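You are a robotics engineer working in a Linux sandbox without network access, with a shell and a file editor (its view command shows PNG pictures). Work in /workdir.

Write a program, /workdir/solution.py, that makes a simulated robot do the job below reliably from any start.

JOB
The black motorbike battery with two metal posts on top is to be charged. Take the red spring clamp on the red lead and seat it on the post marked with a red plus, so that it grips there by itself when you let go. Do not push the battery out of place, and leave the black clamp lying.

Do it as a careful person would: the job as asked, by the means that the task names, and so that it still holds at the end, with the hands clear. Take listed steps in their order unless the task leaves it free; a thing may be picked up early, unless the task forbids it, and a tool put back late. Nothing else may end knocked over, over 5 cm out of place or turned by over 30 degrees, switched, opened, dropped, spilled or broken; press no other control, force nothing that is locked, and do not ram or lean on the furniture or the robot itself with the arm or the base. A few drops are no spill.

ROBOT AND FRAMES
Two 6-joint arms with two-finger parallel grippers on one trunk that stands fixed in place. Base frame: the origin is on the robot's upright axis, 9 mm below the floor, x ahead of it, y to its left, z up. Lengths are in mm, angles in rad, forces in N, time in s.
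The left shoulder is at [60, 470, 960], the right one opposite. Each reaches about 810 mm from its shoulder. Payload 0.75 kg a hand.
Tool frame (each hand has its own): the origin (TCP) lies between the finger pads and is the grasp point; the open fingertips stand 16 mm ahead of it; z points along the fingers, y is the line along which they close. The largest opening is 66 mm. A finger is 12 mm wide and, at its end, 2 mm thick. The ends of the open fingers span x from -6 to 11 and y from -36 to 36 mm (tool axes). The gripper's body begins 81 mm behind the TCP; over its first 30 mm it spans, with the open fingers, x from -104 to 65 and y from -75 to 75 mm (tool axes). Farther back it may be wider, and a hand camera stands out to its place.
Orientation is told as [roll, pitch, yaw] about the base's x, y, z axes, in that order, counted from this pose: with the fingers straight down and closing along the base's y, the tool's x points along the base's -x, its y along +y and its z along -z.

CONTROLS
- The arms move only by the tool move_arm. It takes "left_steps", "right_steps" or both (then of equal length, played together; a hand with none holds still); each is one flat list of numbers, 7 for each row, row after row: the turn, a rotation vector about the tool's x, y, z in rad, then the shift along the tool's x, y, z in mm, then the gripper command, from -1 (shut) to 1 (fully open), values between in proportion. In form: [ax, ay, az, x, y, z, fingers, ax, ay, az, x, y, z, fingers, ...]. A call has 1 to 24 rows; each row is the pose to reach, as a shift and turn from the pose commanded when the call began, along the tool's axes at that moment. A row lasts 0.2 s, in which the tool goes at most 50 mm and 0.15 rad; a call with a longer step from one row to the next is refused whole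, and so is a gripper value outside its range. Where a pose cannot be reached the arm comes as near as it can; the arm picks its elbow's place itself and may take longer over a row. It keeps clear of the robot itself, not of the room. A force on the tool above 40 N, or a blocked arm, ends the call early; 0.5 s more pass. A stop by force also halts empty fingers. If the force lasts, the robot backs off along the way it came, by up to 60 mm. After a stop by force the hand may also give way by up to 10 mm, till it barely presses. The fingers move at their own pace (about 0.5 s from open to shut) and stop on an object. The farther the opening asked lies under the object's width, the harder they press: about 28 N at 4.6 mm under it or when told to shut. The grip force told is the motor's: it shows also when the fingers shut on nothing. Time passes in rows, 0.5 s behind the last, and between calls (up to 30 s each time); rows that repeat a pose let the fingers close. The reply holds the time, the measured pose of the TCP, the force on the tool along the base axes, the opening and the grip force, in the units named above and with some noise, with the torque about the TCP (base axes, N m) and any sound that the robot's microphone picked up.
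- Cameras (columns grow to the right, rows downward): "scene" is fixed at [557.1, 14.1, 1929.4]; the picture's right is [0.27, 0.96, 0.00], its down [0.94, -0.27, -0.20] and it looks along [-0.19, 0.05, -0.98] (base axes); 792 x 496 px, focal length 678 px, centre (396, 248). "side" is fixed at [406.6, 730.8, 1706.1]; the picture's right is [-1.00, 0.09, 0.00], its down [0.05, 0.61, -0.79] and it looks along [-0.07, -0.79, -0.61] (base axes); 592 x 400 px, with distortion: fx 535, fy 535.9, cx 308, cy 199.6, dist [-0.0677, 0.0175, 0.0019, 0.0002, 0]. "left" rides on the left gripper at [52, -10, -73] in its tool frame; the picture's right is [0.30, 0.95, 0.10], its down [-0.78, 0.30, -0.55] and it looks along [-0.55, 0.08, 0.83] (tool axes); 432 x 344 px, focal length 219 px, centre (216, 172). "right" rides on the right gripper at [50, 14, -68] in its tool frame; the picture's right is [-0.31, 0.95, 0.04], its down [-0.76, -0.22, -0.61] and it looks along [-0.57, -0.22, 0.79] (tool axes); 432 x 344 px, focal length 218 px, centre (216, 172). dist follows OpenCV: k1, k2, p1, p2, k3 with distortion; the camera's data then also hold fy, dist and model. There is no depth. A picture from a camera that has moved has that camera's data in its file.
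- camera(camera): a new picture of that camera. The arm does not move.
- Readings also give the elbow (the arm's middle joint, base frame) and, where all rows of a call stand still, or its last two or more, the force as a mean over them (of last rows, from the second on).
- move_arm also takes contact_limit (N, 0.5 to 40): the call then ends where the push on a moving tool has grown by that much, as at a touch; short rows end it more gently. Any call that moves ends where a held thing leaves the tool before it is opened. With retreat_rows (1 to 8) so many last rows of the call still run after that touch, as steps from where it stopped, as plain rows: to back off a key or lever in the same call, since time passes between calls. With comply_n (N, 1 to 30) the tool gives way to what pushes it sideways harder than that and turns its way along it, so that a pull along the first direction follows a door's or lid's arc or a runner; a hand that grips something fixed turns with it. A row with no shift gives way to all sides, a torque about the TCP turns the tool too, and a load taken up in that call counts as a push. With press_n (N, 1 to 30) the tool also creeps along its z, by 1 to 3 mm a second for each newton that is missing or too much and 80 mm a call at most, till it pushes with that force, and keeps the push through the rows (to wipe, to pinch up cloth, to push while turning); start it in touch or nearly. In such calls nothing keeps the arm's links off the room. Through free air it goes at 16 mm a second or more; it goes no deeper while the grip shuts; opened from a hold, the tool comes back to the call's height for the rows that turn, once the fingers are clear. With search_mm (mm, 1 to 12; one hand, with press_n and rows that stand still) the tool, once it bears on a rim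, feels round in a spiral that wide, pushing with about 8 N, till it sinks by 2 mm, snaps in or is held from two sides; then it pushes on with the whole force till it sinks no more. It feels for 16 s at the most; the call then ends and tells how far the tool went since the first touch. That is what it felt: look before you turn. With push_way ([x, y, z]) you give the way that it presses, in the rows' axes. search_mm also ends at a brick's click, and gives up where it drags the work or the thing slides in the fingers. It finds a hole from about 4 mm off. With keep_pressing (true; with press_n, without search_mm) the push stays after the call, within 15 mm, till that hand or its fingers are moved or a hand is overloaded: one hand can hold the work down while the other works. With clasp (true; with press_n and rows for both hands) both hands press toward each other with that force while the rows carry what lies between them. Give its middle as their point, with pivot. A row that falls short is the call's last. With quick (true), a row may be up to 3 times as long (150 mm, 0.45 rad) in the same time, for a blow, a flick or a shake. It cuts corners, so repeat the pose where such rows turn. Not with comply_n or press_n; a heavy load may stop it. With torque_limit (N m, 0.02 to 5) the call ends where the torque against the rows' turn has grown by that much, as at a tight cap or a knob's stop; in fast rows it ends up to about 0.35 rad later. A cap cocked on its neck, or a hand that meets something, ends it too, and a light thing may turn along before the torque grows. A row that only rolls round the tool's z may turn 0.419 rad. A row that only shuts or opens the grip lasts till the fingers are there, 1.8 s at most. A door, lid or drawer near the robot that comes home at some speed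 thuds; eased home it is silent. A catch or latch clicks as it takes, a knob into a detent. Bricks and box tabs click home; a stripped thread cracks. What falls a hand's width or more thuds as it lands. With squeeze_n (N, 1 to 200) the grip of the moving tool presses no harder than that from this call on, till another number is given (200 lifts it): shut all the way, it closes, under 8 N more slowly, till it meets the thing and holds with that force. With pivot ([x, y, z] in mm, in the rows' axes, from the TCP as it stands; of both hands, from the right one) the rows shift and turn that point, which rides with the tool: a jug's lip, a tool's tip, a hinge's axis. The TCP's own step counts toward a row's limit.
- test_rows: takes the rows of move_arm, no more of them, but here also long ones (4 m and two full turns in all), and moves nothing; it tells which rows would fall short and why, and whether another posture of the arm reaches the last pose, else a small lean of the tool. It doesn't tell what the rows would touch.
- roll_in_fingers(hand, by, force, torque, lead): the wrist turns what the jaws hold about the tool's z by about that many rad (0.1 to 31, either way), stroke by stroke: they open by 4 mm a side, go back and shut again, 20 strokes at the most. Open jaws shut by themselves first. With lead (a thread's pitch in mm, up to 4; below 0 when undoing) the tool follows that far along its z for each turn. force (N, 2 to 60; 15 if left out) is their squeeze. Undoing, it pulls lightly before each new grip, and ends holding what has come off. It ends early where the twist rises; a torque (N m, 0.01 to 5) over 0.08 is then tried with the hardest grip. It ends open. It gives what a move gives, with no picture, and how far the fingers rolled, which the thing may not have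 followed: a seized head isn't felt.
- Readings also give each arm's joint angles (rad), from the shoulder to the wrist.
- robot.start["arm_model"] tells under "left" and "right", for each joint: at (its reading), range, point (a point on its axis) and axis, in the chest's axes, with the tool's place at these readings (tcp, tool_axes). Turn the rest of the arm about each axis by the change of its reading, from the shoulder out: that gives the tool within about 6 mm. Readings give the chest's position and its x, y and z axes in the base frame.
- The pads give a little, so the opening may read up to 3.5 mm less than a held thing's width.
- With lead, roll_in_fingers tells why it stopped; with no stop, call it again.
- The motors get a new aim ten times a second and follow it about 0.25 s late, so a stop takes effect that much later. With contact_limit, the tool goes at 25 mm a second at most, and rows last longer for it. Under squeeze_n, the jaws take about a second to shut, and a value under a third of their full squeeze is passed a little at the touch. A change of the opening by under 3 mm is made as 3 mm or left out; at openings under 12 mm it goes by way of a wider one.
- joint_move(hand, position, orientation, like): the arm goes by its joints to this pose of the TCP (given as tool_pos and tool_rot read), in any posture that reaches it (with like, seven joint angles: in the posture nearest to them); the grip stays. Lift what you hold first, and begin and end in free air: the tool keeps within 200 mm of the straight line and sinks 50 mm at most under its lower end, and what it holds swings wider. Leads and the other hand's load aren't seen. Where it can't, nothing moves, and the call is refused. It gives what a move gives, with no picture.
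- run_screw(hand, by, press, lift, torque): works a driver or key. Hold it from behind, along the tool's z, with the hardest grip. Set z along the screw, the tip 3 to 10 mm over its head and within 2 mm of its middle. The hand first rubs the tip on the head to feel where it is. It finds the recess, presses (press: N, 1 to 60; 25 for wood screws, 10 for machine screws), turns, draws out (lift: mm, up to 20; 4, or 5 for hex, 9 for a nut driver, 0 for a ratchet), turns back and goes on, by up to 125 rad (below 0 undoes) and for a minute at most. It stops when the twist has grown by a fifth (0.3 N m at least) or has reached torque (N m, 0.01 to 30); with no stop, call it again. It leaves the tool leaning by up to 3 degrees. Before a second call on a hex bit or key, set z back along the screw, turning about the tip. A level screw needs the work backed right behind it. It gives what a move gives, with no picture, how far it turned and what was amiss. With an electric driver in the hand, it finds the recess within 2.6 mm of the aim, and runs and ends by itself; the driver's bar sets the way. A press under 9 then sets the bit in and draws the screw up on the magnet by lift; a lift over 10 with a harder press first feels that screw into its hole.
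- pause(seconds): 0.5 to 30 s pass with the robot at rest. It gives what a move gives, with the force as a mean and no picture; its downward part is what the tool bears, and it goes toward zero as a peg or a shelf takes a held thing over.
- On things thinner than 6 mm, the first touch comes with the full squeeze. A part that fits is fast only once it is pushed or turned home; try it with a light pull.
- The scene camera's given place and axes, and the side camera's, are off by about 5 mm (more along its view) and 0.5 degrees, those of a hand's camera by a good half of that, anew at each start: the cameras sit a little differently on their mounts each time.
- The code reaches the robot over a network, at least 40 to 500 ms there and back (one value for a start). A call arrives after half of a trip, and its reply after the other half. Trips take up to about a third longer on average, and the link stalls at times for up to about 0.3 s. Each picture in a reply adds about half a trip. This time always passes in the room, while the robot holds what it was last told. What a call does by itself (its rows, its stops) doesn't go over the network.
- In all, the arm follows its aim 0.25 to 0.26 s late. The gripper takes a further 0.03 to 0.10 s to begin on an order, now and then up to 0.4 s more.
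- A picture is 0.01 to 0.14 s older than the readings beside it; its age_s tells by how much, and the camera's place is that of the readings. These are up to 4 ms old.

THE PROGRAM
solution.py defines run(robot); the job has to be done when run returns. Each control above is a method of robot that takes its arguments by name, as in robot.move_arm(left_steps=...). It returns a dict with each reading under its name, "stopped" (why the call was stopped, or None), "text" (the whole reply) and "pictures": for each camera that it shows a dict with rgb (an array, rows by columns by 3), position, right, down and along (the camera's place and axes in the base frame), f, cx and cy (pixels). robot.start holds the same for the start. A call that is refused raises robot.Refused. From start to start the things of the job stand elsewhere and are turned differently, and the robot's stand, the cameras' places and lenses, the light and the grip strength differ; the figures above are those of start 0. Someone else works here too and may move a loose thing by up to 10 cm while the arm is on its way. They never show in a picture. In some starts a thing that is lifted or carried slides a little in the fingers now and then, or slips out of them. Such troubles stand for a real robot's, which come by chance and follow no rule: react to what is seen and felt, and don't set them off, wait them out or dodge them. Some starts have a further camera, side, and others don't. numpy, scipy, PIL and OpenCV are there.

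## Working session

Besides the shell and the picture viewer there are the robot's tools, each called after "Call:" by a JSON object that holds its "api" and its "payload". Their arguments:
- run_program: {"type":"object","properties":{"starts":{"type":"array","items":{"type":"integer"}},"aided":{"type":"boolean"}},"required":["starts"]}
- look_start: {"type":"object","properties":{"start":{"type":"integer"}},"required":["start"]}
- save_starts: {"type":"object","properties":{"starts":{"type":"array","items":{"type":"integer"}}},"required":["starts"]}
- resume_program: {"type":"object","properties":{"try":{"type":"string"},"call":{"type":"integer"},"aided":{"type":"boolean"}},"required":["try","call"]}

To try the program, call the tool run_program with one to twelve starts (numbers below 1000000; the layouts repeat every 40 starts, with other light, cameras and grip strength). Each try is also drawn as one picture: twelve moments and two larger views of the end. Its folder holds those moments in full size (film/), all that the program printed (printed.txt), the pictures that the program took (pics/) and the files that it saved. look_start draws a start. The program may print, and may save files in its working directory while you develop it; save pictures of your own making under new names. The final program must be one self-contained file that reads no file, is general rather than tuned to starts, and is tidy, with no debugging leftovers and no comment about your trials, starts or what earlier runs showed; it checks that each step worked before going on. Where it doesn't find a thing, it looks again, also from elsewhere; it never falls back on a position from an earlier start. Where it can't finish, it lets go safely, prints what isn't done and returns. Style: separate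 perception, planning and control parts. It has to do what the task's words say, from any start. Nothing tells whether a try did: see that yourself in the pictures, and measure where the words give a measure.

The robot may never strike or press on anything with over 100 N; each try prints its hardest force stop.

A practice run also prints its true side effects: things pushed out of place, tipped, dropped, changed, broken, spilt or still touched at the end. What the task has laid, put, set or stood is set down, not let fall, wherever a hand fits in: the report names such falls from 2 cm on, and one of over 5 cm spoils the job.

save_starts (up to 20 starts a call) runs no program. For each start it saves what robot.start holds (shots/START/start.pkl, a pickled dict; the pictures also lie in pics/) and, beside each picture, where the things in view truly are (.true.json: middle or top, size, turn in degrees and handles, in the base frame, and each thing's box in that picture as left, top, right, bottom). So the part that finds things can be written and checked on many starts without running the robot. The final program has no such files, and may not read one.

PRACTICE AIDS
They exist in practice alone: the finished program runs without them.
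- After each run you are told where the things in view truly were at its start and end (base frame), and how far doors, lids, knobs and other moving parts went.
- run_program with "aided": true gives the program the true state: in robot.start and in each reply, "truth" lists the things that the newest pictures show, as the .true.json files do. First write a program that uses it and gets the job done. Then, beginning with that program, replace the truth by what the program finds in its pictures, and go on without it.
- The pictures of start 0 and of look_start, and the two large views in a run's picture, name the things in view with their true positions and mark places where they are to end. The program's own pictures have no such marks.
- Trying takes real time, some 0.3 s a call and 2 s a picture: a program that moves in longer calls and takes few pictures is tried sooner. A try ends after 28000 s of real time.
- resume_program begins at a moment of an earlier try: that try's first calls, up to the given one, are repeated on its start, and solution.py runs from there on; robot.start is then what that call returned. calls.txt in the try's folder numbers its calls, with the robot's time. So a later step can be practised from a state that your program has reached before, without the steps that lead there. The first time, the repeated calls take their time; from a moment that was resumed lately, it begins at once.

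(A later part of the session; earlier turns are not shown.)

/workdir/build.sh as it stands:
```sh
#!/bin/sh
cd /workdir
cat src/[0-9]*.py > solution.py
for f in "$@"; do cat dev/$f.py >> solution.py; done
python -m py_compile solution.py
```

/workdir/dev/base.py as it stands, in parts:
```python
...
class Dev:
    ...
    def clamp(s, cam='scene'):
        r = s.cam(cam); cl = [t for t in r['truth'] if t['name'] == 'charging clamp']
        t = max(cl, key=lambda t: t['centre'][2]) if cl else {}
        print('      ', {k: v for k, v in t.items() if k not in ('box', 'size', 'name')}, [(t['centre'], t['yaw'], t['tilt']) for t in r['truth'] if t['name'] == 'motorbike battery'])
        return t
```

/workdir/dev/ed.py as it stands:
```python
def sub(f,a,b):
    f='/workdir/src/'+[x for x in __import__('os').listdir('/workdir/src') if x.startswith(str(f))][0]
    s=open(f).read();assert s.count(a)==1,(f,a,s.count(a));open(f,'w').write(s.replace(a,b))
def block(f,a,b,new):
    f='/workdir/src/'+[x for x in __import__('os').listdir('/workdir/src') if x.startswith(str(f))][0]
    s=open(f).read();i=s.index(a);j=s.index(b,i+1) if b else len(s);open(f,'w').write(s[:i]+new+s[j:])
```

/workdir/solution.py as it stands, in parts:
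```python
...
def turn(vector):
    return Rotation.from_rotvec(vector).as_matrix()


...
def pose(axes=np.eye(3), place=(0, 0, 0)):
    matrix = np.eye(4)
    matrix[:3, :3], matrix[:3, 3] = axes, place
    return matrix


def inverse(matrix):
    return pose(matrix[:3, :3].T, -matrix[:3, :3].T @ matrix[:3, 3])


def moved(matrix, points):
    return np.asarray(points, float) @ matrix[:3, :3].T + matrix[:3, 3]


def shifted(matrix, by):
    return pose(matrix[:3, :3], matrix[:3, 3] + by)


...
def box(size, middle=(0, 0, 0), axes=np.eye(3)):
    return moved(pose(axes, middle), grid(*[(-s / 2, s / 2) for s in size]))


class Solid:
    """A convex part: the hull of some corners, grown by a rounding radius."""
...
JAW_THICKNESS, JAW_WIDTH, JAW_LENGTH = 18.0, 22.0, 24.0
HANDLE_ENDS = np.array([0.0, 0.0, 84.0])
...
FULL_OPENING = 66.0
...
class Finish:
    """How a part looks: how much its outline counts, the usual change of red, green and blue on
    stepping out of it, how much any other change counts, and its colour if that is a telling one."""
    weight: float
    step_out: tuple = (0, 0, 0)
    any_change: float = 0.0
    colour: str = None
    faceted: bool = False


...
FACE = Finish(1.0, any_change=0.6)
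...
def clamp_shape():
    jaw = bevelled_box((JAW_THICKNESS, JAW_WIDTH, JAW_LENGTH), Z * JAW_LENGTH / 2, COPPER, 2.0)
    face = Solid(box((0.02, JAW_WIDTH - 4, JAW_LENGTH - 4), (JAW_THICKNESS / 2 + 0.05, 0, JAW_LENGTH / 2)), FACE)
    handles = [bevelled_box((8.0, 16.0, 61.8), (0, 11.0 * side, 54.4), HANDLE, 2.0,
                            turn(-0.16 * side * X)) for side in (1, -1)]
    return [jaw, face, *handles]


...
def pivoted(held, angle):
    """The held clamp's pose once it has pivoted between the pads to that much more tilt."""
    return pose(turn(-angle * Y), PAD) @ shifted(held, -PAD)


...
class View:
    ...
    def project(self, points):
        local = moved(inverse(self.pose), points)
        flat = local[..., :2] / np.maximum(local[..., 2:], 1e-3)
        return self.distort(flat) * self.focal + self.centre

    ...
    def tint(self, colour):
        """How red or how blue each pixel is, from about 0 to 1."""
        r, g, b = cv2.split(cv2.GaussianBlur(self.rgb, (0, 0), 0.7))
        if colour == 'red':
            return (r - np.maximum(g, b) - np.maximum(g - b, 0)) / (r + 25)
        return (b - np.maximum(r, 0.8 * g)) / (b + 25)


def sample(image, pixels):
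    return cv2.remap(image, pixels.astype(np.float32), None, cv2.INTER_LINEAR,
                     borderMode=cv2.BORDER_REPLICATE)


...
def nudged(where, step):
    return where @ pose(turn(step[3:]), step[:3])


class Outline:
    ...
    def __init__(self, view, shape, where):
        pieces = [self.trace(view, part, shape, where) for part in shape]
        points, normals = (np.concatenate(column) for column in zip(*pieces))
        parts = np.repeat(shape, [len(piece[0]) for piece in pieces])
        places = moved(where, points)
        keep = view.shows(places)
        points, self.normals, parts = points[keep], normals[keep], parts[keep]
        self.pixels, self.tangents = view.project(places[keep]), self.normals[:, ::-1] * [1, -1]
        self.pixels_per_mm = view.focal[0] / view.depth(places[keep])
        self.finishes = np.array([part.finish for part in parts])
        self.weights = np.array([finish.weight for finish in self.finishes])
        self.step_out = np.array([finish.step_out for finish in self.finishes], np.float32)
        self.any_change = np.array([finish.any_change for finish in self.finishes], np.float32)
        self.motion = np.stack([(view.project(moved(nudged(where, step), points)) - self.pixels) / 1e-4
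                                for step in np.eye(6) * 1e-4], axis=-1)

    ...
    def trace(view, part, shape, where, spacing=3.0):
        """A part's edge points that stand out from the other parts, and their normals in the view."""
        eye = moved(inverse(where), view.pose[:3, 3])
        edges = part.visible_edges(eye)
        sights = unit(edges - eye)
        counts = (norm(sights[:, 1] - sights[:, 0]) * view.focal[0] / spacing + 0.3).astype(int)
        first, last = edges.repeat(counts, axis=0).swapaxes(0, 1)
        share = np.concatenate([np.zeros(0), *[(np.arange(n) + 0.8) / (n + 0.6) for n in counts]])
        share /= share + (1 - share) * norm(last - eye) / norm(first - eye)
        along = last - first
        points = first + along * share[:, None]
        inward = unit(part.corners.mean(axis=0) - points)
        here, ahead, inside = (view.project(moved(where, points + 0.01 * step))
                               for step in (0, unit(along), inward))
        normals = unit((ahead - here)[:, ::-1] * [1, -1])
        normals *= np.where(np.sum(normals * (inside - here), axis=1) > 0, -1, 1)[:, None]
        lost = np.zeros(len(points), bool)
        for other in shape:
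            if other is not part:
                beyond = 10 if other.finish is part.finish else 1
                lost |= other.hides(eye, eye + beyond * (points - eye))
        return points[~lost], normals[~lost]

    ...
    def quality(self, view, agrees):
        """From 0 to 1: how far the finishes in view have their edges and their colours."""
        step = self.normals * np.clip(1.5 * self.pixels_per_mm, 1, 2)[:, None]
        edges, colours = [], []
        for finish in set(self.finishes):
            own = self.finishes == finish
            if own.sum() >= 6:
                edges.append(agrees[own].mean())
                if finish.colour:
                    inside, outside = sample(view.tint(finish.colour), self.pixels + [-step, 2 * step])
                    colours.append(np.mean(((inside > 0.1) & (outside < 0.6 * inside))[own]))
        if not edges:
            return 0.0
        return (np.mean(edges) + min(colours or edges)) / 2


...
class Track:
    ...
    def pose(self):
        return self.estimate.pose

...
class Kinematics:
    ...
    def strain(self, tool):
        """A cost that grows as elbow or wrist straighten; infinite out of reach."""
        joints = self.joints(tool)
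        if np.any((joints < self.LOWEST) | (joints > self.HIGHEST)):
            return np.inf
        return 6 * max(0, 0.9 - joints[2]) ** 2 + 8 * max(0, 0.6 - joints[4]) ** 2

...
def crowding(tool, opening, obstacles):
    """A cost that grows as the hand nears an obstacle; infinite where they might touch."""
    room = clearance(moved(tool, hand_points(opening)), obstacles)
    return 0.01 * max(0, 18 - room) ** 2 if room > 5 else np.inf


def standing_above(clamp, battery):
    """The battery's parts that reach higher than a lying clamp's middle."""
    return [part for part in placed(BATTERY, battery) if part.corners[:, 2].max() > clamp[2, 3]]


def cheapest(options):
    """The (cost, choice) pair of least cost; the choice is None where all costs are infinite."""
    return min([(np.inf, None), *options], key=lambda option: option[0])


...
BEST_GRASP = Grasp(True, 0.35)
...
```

```bash
cd /workdir && cat src/35_find.py src/50_plan.py
```

```text
def colour_matches(view, shape, resting, plane, radius, count=3, cell=2.5):
    """Poses on a frame's xy plane at which the shape's red and blue parts suit the view."""
    steps = np.arange(-radius, radius, cell)
    places = moved(plane, np.dstack(np.meshgrid(steps, steps, 0)))
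    pixels, seen = view.project(places), view.shows(places)
    tints = {colour: np.clip(sample(view.tint(colour), pixels), 0, 0.5) * seen
             for colour in {part.finish.colour for part in shape} - {None}}
    steps = np.arange(-40, 41) * cell
    window = np.dstack(np.meshgrid(steps, steps, 0))
    turns = [turn(Z * yaw) @ resting for yaw in np.arange(48) * np.pi / 24]
    best, best_turn = np.zeros(seen.shape), np.zeros(seen.shape, int)
    for index, axes in enumerate(turns):
        scores = []
        for colour, tint in tints.items():
            away = np.min([part.distance(window @ axes) for part in shape
                           if part.finish.colour == colour], axis=0)
            inside, around = away < 1.5, (away > 3) & (away < 12)
            scores.append(cv2.filter2D(tint, -1, inside / inside.sum() - around / around.sum(),
                                       borderType=cv2.BORDER_CONSTANT))
        score = np.min(scores, axis=0)
        best_turn[score > best] = index
        best = np.maximum(best, score)
    matches = []
    least = max(0.05, 0.6 * best.max())
    while len(matches) < count and best.max() > least:
        peak = np.unravel_index(best.argmax(), best.shape)
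        matches.append(pose(plane[:3, :3] @ turns[best_turn[peak]], places[peak]))
        best[norm(places - places[peak]) < 40] = 0
    return matches


def best_fit(view, shape, guesses, least=CONVINCING, regions=(None,)):
    """The best of the fits that begin at these guesses, or None where none is good enough."""
    fits = [fit_pose(view, shape, guess, region) for guess in guesses for region in regions]
    best = max(fits, key=lambda fit: fit.quality)
    return best if best.quality > least else None


def find(view, shape, resting, expected, radius):
    """Look for a thing at its expected pose and, resting on the same plane, within a radius."""
    guesses = [Estimate(expected, spread(8, 0.04)).loosened(0, view.slant, view.pose)]
    for where in colour_matches(view, shape, resting, expected @ pose(resting.T), radius):
        sight = np.append(moved(inverse(where), view.pose[:3, 3]), 0 * X) * (0.01 + 1.3 * view.slant)
        tilt = view.slant + (0.04 if shape is CLAMP else 0)
        guesses.append(Estimate(where, spread(2.5, (tilt, tilt, 0.06)) + np.outer(sight, sight)))
    return best_fit(view, shape, guesses)


class HandCamera:
    """A hand's camera. How it sits on its bracket is taken from the look of the open fingers."""

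    def __init__(self, robot, arm):
        self.robot, self.arm = robot, arm
        view = View(robot.start['pictures'][arm.side])
        self.given_mount = self.mount = inverse(arm.tool) @ view.pose
        self.trust, self.half_height = 0.5, view.centre[1] / view.focal[1]
        self.calibrate(view, arm.tool)

    def calibrate(self, view, tool):
        fingers = fit_pose(view, finger_shape(self.arm.opening), Estimate(tool, spread(3, 0.005)))
        if fingers.quality > self.trust:
            self.trust, self.mount = fingers.quality, inverse(fingers.pose) @ view.pose

    @property
    def outermost_sight(self):
        """In tool axes, the line of sight that passes the pads as widely as the picture reaches."""
        upper_border = self.mount[:3, :3] @ (Y + self.half_height * Z)
        return unit(np.cross(upper_border, np.cross(X, PAD - self.mount[:3, 3])))

    def look(self):
        view = take_view(self.robot, self.arm.side)
        view.tool = view.pose @ inverse(self.given_mount)
        if self.trust < 0.9 and self.arm.opening > FULL_OPENING - 3:
            self.calibrate(view, view.tool)
        view.pose, view.slant = view.tool @ self.mount, 0.06
        view.blockers = placed(finger_shape(self.arm.opening, 0.5), view.tool)
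        return view


def take_view(robot, camera):
    return View(robot.camera(camera=camera)['pictures'][camera])


def pinched(tool, held, slide, play):
    """A guess at a held clamp's pose. The shut fingers centre it and square it up but for some
    play, while it may have pivoted between them and slid, most of all up or down."""
    along = unit(held[:3, 2] * (1, 0, 1))
    across = np.sign(held[1, 1]) * Y
    where = pose(np.array([np.cross(across, along), across, along]).T, held[:3, 3] * (1, 0, 1))
    upright = pose(turn(Y * np.arctan2(tool[2, 0], tool[2, 2])), PAD)
    guess = Estimate(where, spread((0.01, 20 * play, 0.01), play))
    return guess.loosened((slide / 5, 0, slide), slide / 30 * Y, upright).placed(tool)


def find_held(view, held, slide, play):
    """Look for the clamp between the fingers: near its last pose, else far slid or pivoted."""
    likely = pinched(view.tool, held, slide, play)
    slid = pinched(view.tool, held, 4 * slide, play)
    swung = [pinched(view.tool, pivoted(held, angle), 5, play) for angle in np.arange(-2, 1, 0.25)]
    return best_fit(view, CLAMP, [likely]) or best_fit(view, CLAMP, [likely, slid, *swung], FAIR)


class Track:
    """A thing at rest, followed through a hand's views. The arm's readings drift against the
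    room as it moves, so the thing's pose is kept as the latest readings would have it."""

    def __init__(self, shape, estimate, tool):
        self.shape, self.estimate, self.tool = shape, estimate, tool

    @property
    def pose(self):
        return self.estimate.pose

    def update(self, view):
        """Take in a new view; tells whether it showed the thing."""
        way, swing = apart(self.tool, view.tool)
        guess = self.estimate.loosened(0.8 + 0.06 * way + 5 * swing,
                                       0.008 + 0.0001 * way + 0.05 * swing, view.tool)
        fit = (best_fit(view, self.shape, [guess])
               or best_fit(view, self.shape, [guess], regions=guess.regions()))
        self.estimate, self.tool = fit or guess, view.tool
        return fit is not None


# ==================================================================================================
# Planning
# ==================================================================================================


class Kinematics:
    """One arm: waist, shoulder, elbow, forearm roll, wrist bend and hand roll, all zero with the
    arm stretched out ahead. The limits keep the wrist bent, away from its singular posture."""
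    AXES = (Z, Y, Y, X, Y, X)
    LOWEST = np.array([-2.9, -3.0, 0.2, -2.9, 0.3, -2.95])
    HIGHEST = np.array([2.9, -0.2, 2.8, 2.9, 2.15, 2.95])

    def __init__(self, start, side):
        model = start['arm_model'][side]
        points = np.array([*model['point'], model['tcp']]) + start['chest position']
        self.shoulder = points[1]
        self.upper, self.fore, self.palm = norm(np.diff(points[1::2], axis=0))

    def chain(self, joints):
        """The tool's pose, and each joint's axis and place."""
        turned, place = np.eye(3), self.shoulder
        axes, places = [], []
        for axis, angle, link in zip(self.AXES, joints, (0, self.upper, self.fore, 0, 0, self.palm)):
            axes.append(turned @ axis)
            places.append(place)
            turned = turned @ turn(axis * angle)
            place = place + turned[:, 0] * link
        return pose(turned @ turn(Y * np.pi / 2), place), np.array(axes), np.array(places)

    def tool(self, joints):
        return self.chain(joints)[0]

    def jacobian(self, joints):
        tool, axes, places = self.chain(joints)
        return np.hstack([np.cross(axes, tool[:3, 3] - places), axes]).T

    def rising(self, joints):
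        """Joint changes that raise the tool by about 1 mm, sparing a nearly straight elbow."""
        weighted = self.jacobian(joints) * np.repeat((1, 1e4), 3)[:, None]
        return np.linalg.pinv(np.vstack([weighted, 110 * np.eye(6)[2]]))[:, 2]

    def joints(self, tool):
        """The joint angles for a tool pose; out of reach, the elbow comes out straight."""
        wrist = tool[:3, 3] - self.palm * tool[:3, 2] - self.shoulder
        upper, fore = self.upper, self.fore
        elbow = np.arccos(np.clip((wrist @ wrist - upper**2 - fore**2) / (2 * upper * fore), -1, 1))
        lift = (-np.arcsin(unit(wrist)[2])
                - np.arctan2(fore * np.sin(elbow), upper + fore * np.cos(elbow)))
        forearm = turn(Z * heading(wrist)) @ turn(Y * (lift + elbow))
        hand = forearm.T @ tool[:3, :3] @ turn(-Y * np.pi / 2)
        return np.array([heading(wrist), lift, elbow, np.arctan2(hand[1, 0], -hand[2, 0]),
                         np.arccos(np.clip(hand[0, 0], -1, 1)), np.arctan2(hand[0, 1], hand[0, 2])])

    def strain(self, tool):
        """A cost that grows as elbow or wrist straighten; infinite out of reach."""
        joints = self.joints(tool)
        if np.any((joints < self.LOWEST) | (joints > self.HIGHEST)):
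            return np.inf
        return 6 * max(0, 0.9 - joints[2]) ** 2 + 8 * max(0, 0.6 - joints[4]) ** 2

    def drawn_in(self, tool, elbow=0.65):
        """The pose, shifted level towards the shoulder if the elbow would be straighter than
        given, and with every joint within its limits."""
        wrist = tool[:3, 3] - self.palm * tool[:3, 2] - self.shoulder
        reach = (self.upper + self.fore) * np.cos(elbow / 2)
        excess = norm(wrist[:2]) - np.sqrt(max(reach**2 - wrist[2] ** 2, 0))
        joints = self.joints(shifted(tool, -max(excess, 0) * unit(wrist * (1, 1, 0))))
        return self.tool(np.clip(joints, self.LOWEST, self.HIGHEST))

    def aloft(self, waist=0.0):
        """A pose well above the work, from which the hand's camera looks over the bench."""
        hand = pose(turn(-0.4 * Y) @ FINGERS_DOWN, (260, 0, 250))
        return pose(turn(Z * waist), self.shoulder) @ hand


@lru_cache
def hand_points(opening):
    """Points on the hand's surface, in the tool frame: fingers, rail, camera, bracket and wrist."""
    def span(low, high):
        return np.linspace(low, high, 2 + int(abs(high - low) // 15))
    finger = finger_shape(opening)[0].corners
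    half = np.vstack([np.linspace(finger[:4], finger[4:], 7).reshape(-1, 3),
                      grid(span(-25, 26), span(opening / 2, opening / 2 + 30), [-70]),
                      grid(span(-34, 34), span(0, 35), (-81, -108)),
                      grid(span(-27, 27), [55], (-81, -108)),
                      grid(span(-20, 20), [75], (-81, -95, -108)),
                      grid(span(40, 66), span(0, 28), (-63, -85)),
                      grid(span(-112, -35), span(0, 23), (-82, -135)),
                      grid(span(-32, 32), span(0, 34), span(-125, -215))])
    return np.vstack([half, half * (1, -1, 1)])


def clearance(points, obstacles):
    return min((obstacle.distance(points).min() for obstacle in obstacles), default=np.inf)


def crowding(tool, opening, obstacles):
    """A cost that grows as the hand nears an obstacle; infinite where they might touch."""
    room = clearance(moved(tool, hand_points(opening)), obstacles)
    return 0.01 * max(0, 18 - room) ** 2 if room > 5 else np.inf


def standing_above(clamp, battery):
    """The battery's parts that reach higher than a lying clamp's middle."""
    return [part for part in placed(BATTERY, battery) if part.corners[:, 2].max() > clamp[2, 3]]


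def cheapest(options):
    """The (cost, choice) pair of least cost; the choice is None where all costs are infinite."""
    return min([(np.inf, None), *options], key=lambda option: option[0])


def raised(joints, angle):
    """The posture with the whole arm swung up about the shoulder."""
    return joints - angle * np.eye(6)[1]


def route(kinematics, start, goal, points, obstacles):
    """Joint postures from start to goal, the shoulder raised as the carried points need it."""
    @lru_cache
    def risk(begin, end):
        way = np.subtract(end, begin)
        count = int(norm(way) / 0.04) + 1
        rooms = [clearance(moved(kinematics.tool(begin + share * way), points), obstacles)
                 for share in np.arange(0.5, count) / count]
        return norm(way) * np.mean(np.maximum(4.5 - np.array(rooms) / 10, 0) ** 3)

    options = []
    for first, last in grid(*[(0, 0.1, 0.2, 0.32, 0.5)] * 2):
        stops = [start, raised(start, first), raised(goal, last), goal]
        risks = [risk(tuple(begin), tuple(end)) for begin, end in zip(stops, stops[1:])]
        options.append((first + last + sum(risks), stops[1:]))
    return cheapest(options)[1]


@dataclass(frozen=True)
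class Grasp:
    """A pinch across the clamp's jaw or handles. The fingers come from the clamp's x side, point
    towards its jaw by tilt, and lean about its length."""
    on_jaw: bool
    tilt: float
    lean: float = 0.0

    @property
    def opening(self):
        return 42.0 if self.on_jaw else 60.0

    @property
    def pose(self):
        """The tool's pose in the clamp's frame."""
        axes = turn(Z * self.lean) @ turn(-Y * self.tilt) @ np.array([-Z, -Y, -X]).T
        underside, along = (-JAW_THICKNESS / 2, 9.5 - 13 * self.tilt) if self.on_jaw else (-7, 52)
        height = underside + 1 + abs(np.sin(self.lean)) * self.opening / 2
        return pose(axes, np.array([height, height * np.tan(self.lean), along]) - axes @ FINGERTIP)

    def fits(self, opening):
        return JAW_WIDTH - 3 < opening < JAW_WIDTH + 1 if self.on_jaw else 29 < opening < 44


def pick_up_options(kinematics, clamp, obstacles, on_jaw, tilt):
    for lean in np.linspace(-0.4, 0.4, 9):
        grasp = Grasp(on_jaw, tilt, lean)
        tool = clamp @ grasp.pose
        cost = kinematics.strain(tool) + (10 if on_jaw else 30) * lean**2
        if cost < np.inf:
            yield cost + crowding(tool, grasp.opening, obstacles), grasp


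def on_post(battery, yaw):
    """The pose of the clamp standing upright on the plus post."""
    return battery @ pose(turn(Z * yaw), POST_TOP)


def plan_seat(kinematics, held, battery, tried=()):
    """The cost and yaw of the best way to stand a clamp, held at this pose, on the post. The
    fingers must not point upward, and the hand keeps off the far side, where the lead runs, and
    off the yaws that were tried in vain."""
    obstacles = placed([part for part in BATTERY if part.distance(POST_TOP) > 2], battery)
    options = []
    for yaw in np.arange(72) * np.pi / 36:
        tool = on_post(battery, yaw) @ inverse(held)
        ahead, _, upward = tool[:3, 2]
        cost = (2 * kinematics.strain(tool) + 0.1 * kinematics.joints(tool)[4]
                + 2 * max(0, 0.4 - ahead) ** 2 + 0.5 * sum(np.cos(yaw - np.array(tried)) > 0.98))
        if cost < np.inf and upward < 0.12:
            options.append((cost + crowding(tool, JAW_WIDTH, obstacles), yaw))
    return cheapest(options)


def plan_view(kinematics, camera, held, battery, yaw, pitch):
    """A pose, with the fingers pitched down by about this much, that shows the lid past the clamp."""
    eye = camera.mount[:3, 3]
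    sight = unit(camera.outermost_sight + unit(held[:3, 3] - eye))
    options = []
    for nod, swing, distance in grid(np.linspace(0.3, 1.0, 8), (-0.3, 0, 0.3), (150, 185, 230)):
        axes = (on_post(battery, yaw + swing) @ Grasp(True, nod).pose)[:3, :3]
        tool = pose(axes, moved(battery, POST_TOP * 0.6) - axes @ (eye + distance * sight))
        cost = 4 * (nod - pitch) ** 2 + 3 * swing**2 + abs(distance - 185) / 200
        options.append((cost + min(20, kinematics.strain(tool)), tool))
    return kinematics.drawn_in(cheapest(options)[1], 0.4)


def plan_hover(camera, held, seat, pitch, stand_off):
    """The tool's pose, pitched down by at least this much, with the jaw so far over its seat that
    the camera sees the post down to its foot, and then drawn back along the line of sight."""
    tool = pose(turn(min(0, tilt_of(held) - pitch) * Y)) @ inverse(held)
    eye, sight = (tool @ camera.mount)[:3, 3], tool[:3, :3] @ camera.outermost_sight
    eye_above_lid = 3 - 0.65 * sight[2] * norm(eye)
    rise = max(14, eye_above_lid - POST_TOP[2] - eye[2]) * Z
    return seat @ shifted(tool, rise + stand_off * unit(eye + rise))


BEST_GRASP = Grasp(True, 0.35)


def plan_handover(giver, taker, held, clamp, battery):
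    """The cost and pose of the clamp upright in the air between the hands, facing the taker."""
    middle = np.array([clamp[0, 3], (giver.shoulder + taker.shoulder)[1] / 2, battery[2, 3] + 100])
    facing, obstacles = heading(taker.shoulder - giver.shoulder), placed(BATTERY, battery)
    options = []
    for x, y, z, swing in grid((0, 40, 80), (-60, 0, 60), (0, 40), (-0.3, 0, 0.3)):
        where = pose(turn(Z * (facing + swing)), middle + (x, y, z))
        giving = where @ HALF_TURN @ inverse(held)
        cost = giver.strain(giving) + taker.strain(where @ BEST_GRASP.pose)
        if cost < np.inf:
            cost += (80 - x + z) / 200 + swing**2 + crowding(shifted(giving, -20 * Z), FULL_OPENING, obstacles)
            options.append((cost, where))
    return cheapest(options)


def plan_pick_up(arms, clamp, battery):
    """The arm and grasp to begin with: by the jaw to seat the clamp directly, else by the handles
    to hand it over, else in any way that lets it be laid somewhere better."""
    obstacles, options = standing_above(clamp, battery), []
    for arm, other in (arms, arms[::-1]):
        own, others = arm.kinematics, other.kinematics
        for on_jaw, tilt in itertools.product((True, False), np.linspace(-0.3, 0.45, 11)):
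            cost, grasp = cheapest(pick_up_options(own, clamp, obstacles, on_jaw, tilt))
            if cost >= cheapest(options)[0]:
                continue
            held = inverse(Grasp(on_jaw, tilt).pose)
            if on_jaw:
                onward = plan_seat(own, held, battery)[0] + 4 * (tilt - 0.35) ** 2
            elif cost + 2 < cheapest(options)[0] and tilt < 0.1:
                onward = (2 + tilt**2 + plan_handover(own, others, held, clamp, battery)[0]
                          + plan_seat(others, inverse(BEST_GRASP.pose), battery)[0])
            else:
                continue
            options.append((cost + min(onward, 8 + tilt**2), (arm, grasp)))
    return cheapest(options)[1]


def plan_put_down(kinematics, held, clamp, battery):
    """The tool's poses for laying the clamp near where it lay or, failing that, on the lid. Where
    its handles hang down, they touch first and the hand comes down in an arc about their ends."""
    droop = max(0, -0.1 - tilt_of(held))
    flat = pivoted(held, droop)
    half = HANDLE_ENDS / 2
    spots = [(np.hypot(y, z) / 150 + abs(swing), clamp @ pose(turn(X * swing), half + (0, y, z)) @ pose(place=-half))
             for y, z, swing in grid((-45, -25, 0, 25, 45), (0, 30), (-0.6, -0.3, 0, 0.3, 0.6))]
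    spots += [(5, battery @ pose(turn(Z * yaw)) @ pose(LYING, (-42, 0, JAW_THICKNESS / 2)))
              for yaw in np.outer((1, -1), (0.8, 1.2, 1.6, 2.0, 2.4)).flat]
    spots = [(cost + min(2, crowding(spot @ BEST_GRASP.pose, 50.0, standing_above(spot, battery))), spot)
             for cost, spot in spots]
    options = []
    for (cost, spot), lean in itertools.product(spots, (-0.4, -0.2, 0, 0.2, 0.4)):
        tool = spot @ pose(turn(Z * lean), 15 * abs(lean) * X) @ inverse(flat)
        cost += kinematics.strain(tool) + 10 * lean**2
        if cost < cheapest(options)[0]:
            arc = [shifted(tool, tool[:3, :3] @ moved(flat - pivoted(held, angle), HANDLE_ENDS))
                   for angle in np.linspace(0, droop, 6)]
            options.append((cost + crowding(tool, 50.0, standing_above(spot, battery)), arc))
    return cheapest(options)[1]
```

```bash
cd /workdir && cat src/70_control.py dev/tail.py
```

```text
# ==================================================================================================
# Control
# ==================================================================================================


class Setback(Exception):
    """A step did not work out."""


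class Unfit(Setback):
    """The job cannot be done with the present hold on the clamp."""


class Arm:
    """Moves one arm. Its joints are soft and stick, so exact poses are always entered from the
    same side, with the command set off by what the readings show to be missing."""
    STIFFNESS = np.array([150, 145, 300, 50, 50, 20]) * 1000.0  # N mm / rad
    STICKING = np.array([0.012, 0.045, 0.025, 0.015, 0.015, 0.015])
    LIMITS = Kinematics.LOWEST - 0.1, Kinematics.HIGHEST + 0.04

    def __init__(self, robot, side):
        self.robot, self.side = robot, side
        self.kinematics = Kinematics(robot.start, side)
        self.readings = robot.start
        self.command = self.tool
        self.fingers = 1.0
        self.offset = np.zeros(6)
        self.heard = ''
        self.camera = HandCamera(robot, self)

    @property
    def tool(self):
        axes = Rotation.from_euler('xyz', self.readings[self.side + '_tool_rot']).as_matrix()
        return pose(axes @ FINGERS_DOWN, self.readings[self.side + '_tool_pos'])

    @property
    def opening(self):
        return self.readings[self.side + '_finger_gap']

    @property
    def force(self):
        latest = self.readings[self.side + '_force']
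        return np.array(self.readings.get(self.side + '_mean force', latest))

    def play(self, tools):
        """Command one pose a row."""
        for first in range(0, len(tools), 24):
            batch = tools[first:first + 24]
            steps = [inverse(self.command) @ tool for tool in batch]
            rows = np.ravel([[*turn_vector(step), *step[:3, 3], self.fingers] for step in steps])
            try:
                self.readings = self.robot.move_arm(**{self.side + '_steps': rows.tolist()})
            except self.robot.Refused as refusal:
                raise Setback(f'the {self.side} arm refused a move: {refusal}') from refusal
            self.heard += str(self.readings.get('heard', ''))
            self.command = batch[-1]
            if self.readings['stopped'] or np.any(apart(self.command, self.tool) > (120, 0.4)):
                self.command = self.tool
                raise Setback(f"the {self.side} arm: {self.readings['stopped'] or 'fell short'}")

    def glide(self, *postures, pace=25.0, rest=1):
        """Go through joint postures, at most pace mm a row, and rest for some rows."""
        here, path = self.kinematics.joints(self.command), []
        for there in np.clip(postures, *self.LIMITS):
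            rates = np.array([self.kinematics.jacobian(joints) @ (there - here)
                              for joints in np.linspace(here, there, 5)])
            rows = max(norm(rates[:, :3]).max() / pace, norm(rates[:, 3:]).max() / 0.1)
            path.extend(np.linspace(here, there, int(rows) + 2)[1:])
            here = there
        self.play([self.kinematics.tool(joints) for joints in path + [here] * rest])

    def posture(self, tool):
        joints = self.kinematics.joints(tool)
        if np.any(joints != np.clip(joints, *self.LIMITS)):
            raise Setback(f'the {self.side} arm cannot reach there')
        return joints

    def settle(self, tool, tolerance):
        """Come down on a pose, again and again until the readings are within tolerance of it,
        easing off where something bears the hand."""
        goal = self.posture(tool)
        rising, levers = self.kinematics.rising(goal), self.kinematics.jacobian(goal)[2]
        run_up = 12 * rising + self.STICKING * (1, -1, -1, *np.copysign(1, rising[3:]))
        for gain in (1.0, 0.7, 0.5, 0.5):
            aim = goal + self.offset
            self.glide(aim + run_up, aim + run_up, aim, pace=10)
            missing = goal - self.kinematics.joints(self.tool)
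            relief = max(0, self.force[2] - 10) * levers / self.STIFFNESS
            self.offset = np.clip(self.offset + gain * missing + relief, -0.06, 0.06)
            if norm((self.tool - tool)[:3, 3] * (1, 1, 0.5)) < tolerance:
                break

    def press(self, tool, force):
        """From settled just above a pose, bear on what is there with about this force."""
        goal = self.posture(tool)
        give = force @ self.kinematics.jacobian(goal)[:3] / self.STIFFNESS
        self.glide(goal + self.offset + give, pace=4, rest=3)

    def touch_down(self, way):
        """Follow poses down to a little above the last, then feel for what bears the hand."""
        above = [shifted(tool, max(0, (way[-1] - tool)[2, 3] + 24) * Z) for tool in way]
        self.glide(*[self.posture(self.kinematics.drawn_in(tool, 0.3)) for tool in above], pace=10)
        self.settle(above[-1], 5)
        start = self.tool
        for depth in range(4, 50, 4):
            self.press(shifted(start, -depth * Z), 0 * Z)
            if (start - self.tool)[2, 3] < depth - 7:
                break

    def set_opening(self, opening):
        self.fingers = 2 * opening / FULL_OPENING - 1
        self.play([self.command] * 4)




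# ---------------------------------------------------------------- development only
import pickle, time, traceback
np.set_printoptions(precision=2, suppress=True, linewidth=200)
_run, _fit = run, fit_pose
FITS = []
def fit_pose(view, shape, guess, region=None):
    e = _fit(view, shape, guess, region); blockers = view.blockers
    name = 'clamp' if shape is CLAMP else 'battery' if shape is BATTERY else 'fingers'
    d = inverse(guess.pose) @ e.pose
    FITS.append(dict(n=len(LOG) - 1, pic=view.pic, cam=view.pose.copy(), name=name, guess=(guess.pose, guess.covariance), pose=e.pose, cov=e.covariance, support=[e.quality], slant=view.slant,
                     blockers=[(b.corners, b.rounding) for b in blockers]))
    print(f'      fit{len(FITS) - 1}', name, e.pose[:3, 3].round(1), 'd', d[:3, 3].round(1), (turn_vector(d) * 57.3).round(1), 'Q', round(float(e.quality), 2))
    return e
_vinit = View.__init__
def _vi(self, picture):
    _vinit(self, picture); self.pic = picture
View.__init__ = _vi
LOG = []
class Proxy:
    def __init__(s, robot):
        s.r = robot; s.start = robot.start; s.Refused = robot.Refused; LOG.append(('start', robot.start))
    def move_arm(s, **kw):
        r = s.r.move_arm(**kw); LOG.append(('move', r)); h = 'left' if 'left_steps' in kw else 'right'
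        who = [f.name for f in traceback.extract_stack()][-5:-2]
        print(len(LOG) - 1, h[0], '>'.join(w for w in who if w != 'glide'), r['clock'], r[h + '_tool_pos'], 'e,w', round(r[h + '_joint angles'][3] - .197, 2), r[h + '_joint angles'][5], 'F', r.get(h + '_mean force', r[h + '_force']), 'gap', r[h + '_finger_gap'], r['stopped'] or '', r.get('heard', ''))
        return r
    def camera(s, **kw):
        r = s.r.camera(**kw); LOG.append(('cam', r))
        print(len(LOG) - 1, 'cam', kw['camera'], *[(t['centre'], t['yaw'], t['tilt']) for t in r.get('truth', []) if t['name'] in ('charging clamp', 'motorbike battery') and (t['name'][0] == 'm' or t['centre'][2] > 915)])
        return r
    def __getattr__(s, k): return getattr(s.r, k)
def run(robot):
    try: _run(Proxy(robot))
    finally:
        print('cpu', time.process_time())
        print(' ' * 4000)
        pickle.dump((LOG, FITS), open('log2.pkl', 'wb'))
```

```bash
cd /workdir && cat > /tmp/e.py <<'EOF'
exec(open('/workdir/dev/ed.py').read())
sub(20,'''    """How a part looks: how much its outline counts, the usual change of red, green and blue on
    stepping out of it, how much any other change counts, and its colour if that is a telling one."""''',
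'''    """How a part looks: how much its outline counts, the usual change of red, green and blue on
    stepping out of it, how much any other change counts, and its colour if that is telling."""''')
sub(20,'''    face = Solid(box((0.02, JAW_WIDTH - 4, JAW_LENGTH - 4), (JAW_THICKNESS / 2 + 0.05, 0, JAW_LENGTH / 2)), FACE)
''','''    face = Solid(box((0.02, JAW_WIDTH - 4, JAW_LENGTH - 4),
                     (JAW_THICKNESS / 2 + 0.05, 0, JAW_LENGTH / 2)), FACE)
''')
sub(30,'''        self.motion = np.stack([(view.project(moved(nudged(where, step), points)) - self.pixels) / 1e-4
                                for step in np.eye(6) * 1e-4], axis=-1)''',
'''        self.motion = np.stack([view.project(moved(nudged(where, step), points)) - self.pixels
                                for step in np.eye(6) * 1e-4], axis=-1) / 1e-4''')
sub(30,'''"""A part's edge points that stand out from the other parts, and their normals in the view."""''',
'''"""A part's edge points that stand out from the other parts, and their normals in view."""''')
sub(30,'''                    inside, outside = sample(view.tint(finish.colour), self.pixels + [-step, 2 * step])
''','''                    tint = view.tint(finish.colour)
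                    inside, outside = sample(tint, self.pixels + [-step, 2 * step])
''')
sub(35,'''        sight = np.append(moved(inverse(where), view.pose[:3, 3]), 0 * X) * (0.01 + 1.3 * view.slant)
''','''        eye = moved(inverse(where), view.pose[:3, 3])
        sight = np.append(eye, 0 * X) * (0.01 + 1.3 * view.slant)
''')
sub(50,'''        axes, places = [], []
        for axis, angle, link in zip(self.AXES, joints, (0, self.upper, self.fore, 0, 0, self.palm)):''',
'''        axes, places, links = [], [], (0, self.upper, self.fore, 0, 0, self.palm)
        for axis, angle, link in zip(self.AXES, joints, links):''')
sub(50,'''"""A pose, with the fingers pitched down by about this much, that shows the lid past the clamp."""''',
'''"""A pose, the fingers pitched down by about this much, that shows the lid past the clamp."""''')
sub(50,'''            cost += (80 - x + z) / 200 + swing**2 + crowding(shifted(giving, -20 * Z), FULL_OPENING, obstacles)
            options.append((cost, where))''','''            cost += crowding(shifted(giving, -20 * Z), FULL_OPENING, obstacles)
            options.append((cost + (80 - x + z) / 200 + swing**2, where))''')
sub(50,'''    spots = [(np.hypot(y, z) / 150 + abs(swing), clamp @ pose(turn(X * swing), half + (0, y, z)) @ pose(place=-half))
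''','''    spots = [(np.hypot(y, z) / 150 + abs(swing),
              clamp @ pose(turn(X * swing), half + (0, y, z)) @ pose(place=-half))
''')
sub(50,'''    spots = [(cost + min(2, crowding(spot @ BEST_GRASP.pose, 50.0, standing_above(spot, battery))), spot)
             for cost, spot in spots]
    options = []
    for (cost, spot), lean in itertools.product(spots, (-0.4, -0.2, 0, 0.2, 0.4)):
        tool = spot @ pose(turn(Z * lean), 15 * abs(lean) * X) @ inverse(flat)
        cost += kinematics.strain(tool) + 10 * lean**2
        if cost < cheapest(options)[0]:
            arc = [shifted(tool, tool[:3, :3] @ moved(flat - pivoted(held, angle), HANDLE_ENDS))
                   for angle in np.linspace(0, droop, 6)]
            options.append((cost + crowding(tool, 50.0, standing_above(spot, battery)), arc))
''','''    options = []
    for detour, spot in spots:
        obstacles = standing_above(spot, battery)
        retaking = min(2, crowding(spot @ BEST_GRASP.pose, 50.0, obstacles))
        for lean in (-0.4, -0.2, 0, 0.2, 0.4):
            tool = spot @ pose(turn(Z * lean), 15 * abs(lean) * X) @ inverse(flat)
            cost = detour + retaking + kinematics.strain(tool) + 10 * lean**2
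            if cost < cheapest(options)[0]:
                arc = [shifted(tool, tool[:3, :3] @ moved(flat - pivoted(held, angle), HANDLE_ENDS))
                       for angle in np.linspace(0, droop, 6)]
                options.append((cost + crowding(tool, 50.0, obstacles), arc))
''')
EOF
python /tmp/e.py && awk 'length>100{print FILENAME": "FNR": "$0}' src/*.py; ./build.sh tail; python -m pyflakes solution.py 2>/dev/null | head; wc -l solution.py
```

```text
1330 solution.py
```

Call:
{"api": "run_program", "payload": {"starts": [130,138,93,20,21,22], "aided": false}}

```text
start 130: the program ran to its end; ended at 126 s after 58 calls; force stops 0; side effects: none; picture: runs/025_start130/film.png
truly, at the start (base frame, mm): charging clamp middle [509.0, 105.0, 896.0], turned -90.0 degrees; motorbike battery middle [498.0, -66.0, 956.0], turned -87.0 degrees; charging clamp middle [510.0, 225.0, 896.0], turned -90.0 degrees; battery pack middle [528.0, -288.0, 914.0], turned -72.0 degrees
truly, at the end (base frame, mm): charging clamp middle [501.0, -120.0, 1068.0], turned 152.0 degrees; motorbike battery middle [498.0, -66.0, 956.0], turned -87.0 degrees; clean spark plug middle [527.0, -533.0, 898.0], turned -17.0 degrees; battery pack middle [528.0, -288.0, 914.0], turned -72.0 degrees; charging clamp middle [510.0, 225.0, 896.0], turned -90.0 degrees
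truly, parts that move: battery charger switch turns from 0 (shut) to 90 (open) degrees: 0 at the start, 0 to 0 on the way, 0 at the end; charger mode dial turns from 0 (shut) to 90 (open) degrees: 0 at the start, 0 to 0 on the way, 0 at the end; electrics bench first drawer slides from 0 (shut) to 440 (open) mm: 0 at the start, 0 to 0 on the way, 0 at the end; electrics bench second drawer slides from 0 (shut) to 440 (open) mm: 0 at the start, 0 to 0 on the way, 0 at the end; tool pack charger switch turns from 0 (shut) to 90 (open) degrees: 0 at the start, 0 to 0 on the way, 0 at the end; electrics bench third drawer slides from 0 (shut) to 440 (open) mm: 0 at the start, 0 to 0 on the way, 0 at the end

start 138: the program ran to its end; ended at 253 s after 118 calls; force stops 0; side effects: none; picture: runs/025_start138/film.png
truly, at the start (base frame, mm): charging clamp middle [498.0, 112.0, 897.0], turned -90.0 degrees; motorbike battery middle [521.0, -50.0, 958.0], turned -66.0 degrees; charging clamp middle [499.0, 232.0, 897.0], turned -90.0 degrees; battery pack middle [535.0, -290.0, 916.0], turned -83.0 degrees
truly, at the end (base frame, mm): charging clamp middle [543.0, -100.0, 1069.0], turned 154.0 degrees; motorbike battery middle [521.0, -50.0, 958.0], turned -66.0 degrees; clean spark plug middle [522.0, -525.0, 899.0], turned -7.0 degrees; battery pack middle [535.0, -290.0, 916.0], turned -83.0 degrees; hand brush middle [531.0, 751.0, 928.0], turned -95.0 degrees; charging clamp middle [499.0, 232.0, 897.0], turned -90.0 degrees; sooty spark plug middle [626.0, -590.0, 899.0], turned 20.0 degrees
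truly, parts that move: charger mode dial turns from 0 (shut) to 90 (open) degrees: 0 at the start, 0 to 0 on the way, 0 at the end; battery charger switch turns from 0 (shut) to 90 (open) degrees: 0 at the start, 0 to 0 on the way, 0 at the end; electrics bench first drawer slides from 0 (shut) to 440 (open) mm: 0 at the start, 0 to 0 on the way, 0 at the end; electrics bench second drawer slides from 0 (shut) to 440 (open) mm: 87.4 at the start, 87.4 to 87.4 on the way, 87.4 at the end; tool pack charger switch turns from 0 (shut) to 90 (open) degrees: 0 at the start, 0 to 0 on the way, 0 at the end

start 93: the program ran to its end; ended at 222 s after 101 calls; force stops 0; side effects: none; picture: runs/025_start93/film.png
truly, at the start (base frame, mm): charging clamp middle [357.0, 34.0, 885.0], turned -91.0 degrees; motorbike battery middle [442.0, -81.0, 948.0], turned 158.0 degrees; charging clamp middle [358.0, 154.0, 885.0], turned -91.0 degrees; black charging lead middle [463.0, 217.0, 881.0]; battery pack middle [375.0, -362.0, 903.0], turned -118.0 degrees; red charging lead middle [540.0, -14.0, 881.0]; charger mode dial middle [632.0, -7.0, 962.0], turned to 0.0 degrees (shut 0.0, open 90.0); battery charger switch middle [633.0, 66.0, 935.0], turned to 0.0 degrees (shut 0.0, open 90.0); battery pack middle [509.0, -362.0, 903.0], turned -98.0 degrees
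truly, at the end (base frame, mm): charging clamp middle [380.0, -69.0, 1057.0], turned -116.0 degrees; motorbike battery middle [434.0, -76.0, 945.0], turned 173.0 degrees; hand brush middle [394.0, 673.0, 916.0], turned -96.0 degrees; battery pack middle [375.0, -362.0, 903.0], turned -118.0 degrees; clean spark plug middle [405.0, -527.0, 887.0], turned -5.0 degrees; battery pack middle [509.0, -362.0, 903.0], turned -98.0 degrees; sooty spark plug middle [480.0, -668.0, 887.0], turned 19.0 degrees; black charging lead middle [463.0, 217.0, 881.0]; spark plug tester switch middle [625.0, -654.0, 935.0], turned to 0.0 degrees (shut 0.0, open 90.0)
truly, parts that move: charger mode dial turns from 0 (shut) to 90 (open) degrees: 0 at the start, 0 to 0 on the way, 0 at the end; battery charger switch turns from 0 (shut) to 90 (open) degrees: 0 at the start, 0 to 0 on the way, 0 at the end; spark plug tester switch turns from 0 (shut) to 90 (open) degrees: 0 at the start, 0 to 0 on the way, 0 at the end; electrics bench first drawer slides from 0 (shut) to 440 (open) mm: 0 at the start, 0 to 0 on the way, 0 at the end; electrics bench second drawer slides from 0 (shut) to 440 (open) mm: 0 at the start, 0 to 0 on the way, 0 at the end; tool pack charger switch turns from 0 (shut) to 90 (open) degrees: 0 at the start, 0 to 0 on the way, 0 at the end; electrics bench third drawer slides from 0 (shut) to 440 (open) mm: 0 at the start, 0 to 0 on the way, 0 at the end

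start 20: the program ran to its end; ended at 89 s after 40 calls; force stops 0; side effects: none; picture: runs/025_start20/film.png
truly, at the start (base frame, mm): charging clamp middle [389.0, 103.0, 896.0], turned -85.0 degrees; motorbike battery middle [464.0, -17.0, 957.0], turned -135.0 degrees; charging clamp middle [379.0, 222.0, 896.0], turned -85.0 degrees; battery pack middle [451.0, -270.0, 915.0], turned -90.0 degrees; black charging lead middle [485.0, 283.0, 892.0]; red charging lead middle [595.0, 74.0, 892.0]; battery pack middle [579.0, -282.0, 915.0], turned -76.0 degrees; charger mode dial middle [667.0, 88.0, 974.0], turned to 0.0 degrees (shut 0.0, open 90.0)
truly, at the end (base frame, mm): charging clamp middle [426.0, -55.0, 1068.0], turned -120.0 degrees; motorbike battery middle [464.0, -17.0, 957.0], turned -135.0 degrees; hand brush middle [365.0, 742.0, 928.0], turned -90.0 degrees; battery pack middle [451.0, -270.0, 915.0], turned -90.0 degrees; clean spark plug middle [555.0, -479.0, 898.0], turned 25.0 degrees; black charging lead middle [485.0, 283.0, 892.0]; charging clamp middle [379.0, 222.0, 896.0], turned -85.0 degrees; sooty spark plug middle [579.0, -585.0, 898.0], turned 25.0 degrees; battery pack middle [579.0, -282.0, 915.0], turned -76.0 degrees
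truly, parts that move: charger mode dial turns from 0 (shut) to 90 (open) degrees: 0 at the start, 0 to 0 on the way, 0 at the end; battery charger switch turns from 0 (shut) to 90 (open) degrees: 0 at the start, 0 to 0 on the way, 0 at the end; electrics bench first drawer slides from 0 (shut) to 440 (open) mm: 0 at the start, 0 to 0 on the way, 0 at the end; electrics bench second drawer slides from 0 (shut) to 440 (open) mm: 68.2 at the start, 68.2 to 68.2 on the way, 68.2 at the end; tool pack charger switch turns from 0 (shut) to 90 (open) degrees: 0 at the start, 0 to 0 on the way, 0 at the end

start 21: the program ran to its end; ended at 96 s after 42 calls; force stops 0; side effects: none; picture: runs/025_start21/film.png
truly, at the start (base frame, mm): charging clamp middle [383.0, 152.0, 885.0], turned -91.0 degrees; motorbike battery middle [399.0, -16.0, 946.0], turned 120.0 degrees; charging clamp middle [385.0, 272.0, 885.0], turned -91.0 degrees; battery pack middle [411.0, -235.0, 904.0], turned -92.0 degrees; red charging lead middle [531.0, 113.0, 881.0]; battery pack middle [529.0, -260.0, 904.0], turned -99.0 degrees; black charging lead middle [526.0, 337.0, 881.0]; charger mode dial middle [658.0, 108.0, 963.0], turned to 0.0 degrees (shut 0.0, open 90.0); tool pack charger switch middle [652.0, -169.0, 935.0], turned to 0.0 degrees (shut 0.0, open 90.0)
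truly, at the end (base frame, mm): charging clamp middle [373.0, 31.0, 1057.0], turned -119.0 degrees; motorbike battery middle [399.0, -16.0, 946.0], turned 120.0 degrees; clean spark plug middle [473.0, -402.0, 887.0], turned 33.0 degrees; charging clamp middle [385.0, 272.0, 885.0], turned -91.0 degrees; sooty spark plug middle [478.0, -609.0, 887.0], turned -40.0 degrees; battery pack middle [411.0, -235.0, 904.0], turned -92.0 degrees; black charging lead middle [526.0, 337.0, 881.0]; battery pack middle [529.0, -260.0, 904.0], turned -99.0 degrees; spark plug tester switch middle [645.0, -539.0, 935.0], turned to 0.0 degrees (shut 0.0, open 90.0)
truly, parts that move: charger mode dial turns from 0 (shut) to 90 (open) degrees: 0 at the start, 0 to 0 on the way, 0 at the end; tool pack charger switch turns from 0 (shut) to 90 (open) degrees: 0 at the start, 0 to 0 on the way, 0 at the end; spark plug tester switch turns from 0 (shut) to 90 (open) degrees: 0 at the start, 0 to 0 on the way, 0 at the end; spark plug tester hood turns from 0 (shut) to 100 (open) degrees: -0 at the start, -0 to -0 on the way, -0 at the end; battery charger switch turns from 0 (shut) to 90 (open) degrees: 0 at the start, 0 to 0 on the way, 0 at the end; electrics bench first drawer slides from 0 (shut) to 440 (open) mm: 0 at the start, 0 to 0 on the way, 0 at the end; electrics bench second drawer slides from 0 (shut) to 440 (open) mm: 0 at the start, 0 to 0 on the way, 0 at the end; electrics bench third drawer slides from 0 (shut) to 440 (open) mm: 78 at the start, 78 to 78 on the way, 78 at the end

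start 22: the program ran to its end; ended at 191 s after 82 calls; force stops 0; side effects: none; picture: runs/025_start22/film.png
truly, at the start (base frame, mm): charging clamp middle [404.0, 63.0, 891.0], turned -90.0 degrees; motorbike battery middle [499.0, -80.0, 954.0], turned -138.0 degrees; charging clamp middle [404.0, 183.0, 891.0], turned -90.0 degrees; battery pack middle [424.0, -327.0, 909.0], turned -71.0 degrees; black charging lead middle [496.0, 234.0, 887.0]; red charging lead middle [586.0, 15.0, 887.0]; battery pack middle [565.0, -332.0, 909.0], turned -126.0 degrees
truly, at the end (base frame, mm): charging clamp middle [452.0, -110.0, 1063.0], turned -124.0 degrees; motorbike battery middle [475.0, -57.0, 953.0], turned -113.0 degrees; battery pack middle [424.0, -327.0, 909.0], turned -71.0 degrees; clean spark plug middle [510.0, -530.0, 892.0], turned 0.0 degrees; sooty spark plug middle [533.0, -638.0, 892.0], turned 20.0 degrees; battery pack middle [565.0, -332.0, 909.0], turned -126.0 degrees; black charging lead middle [496.0, 234.0, 887.0]; charging clamp middle [404.0, 183.0, 891.0], turned -90.0 degrees
truly, parts that move: charger mode dial turns from 0 (shut) to 90 (open) degrees: 0 at the start, 0 to 0 on the way, 0 at the end; battery charger switch turns from 0 (shut) to 90 (open) degrees: 0 at the start, 0 to 0 on the way, 0 at the end; electrics bench first drawer slides from 0 (shut) to 440 (open) mm: 0 at the start, 0 to 0 on the way, 0 at the end; electrics bench second drawer slides from 0 (shut) to 440 (open) mm: 0 at the start, 0 to 0 on the way, 0 at the end; tool pack charger switch turns from 0 (shut) to 90 (open) degrees: 0 at the start, 0 to 0 on the way, 0 at the end; electrics bench third drawer slides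 from 0 (shut) to 440 (open) mm: 0 at the start, 0 to 0 on the way, 0 at the end
```

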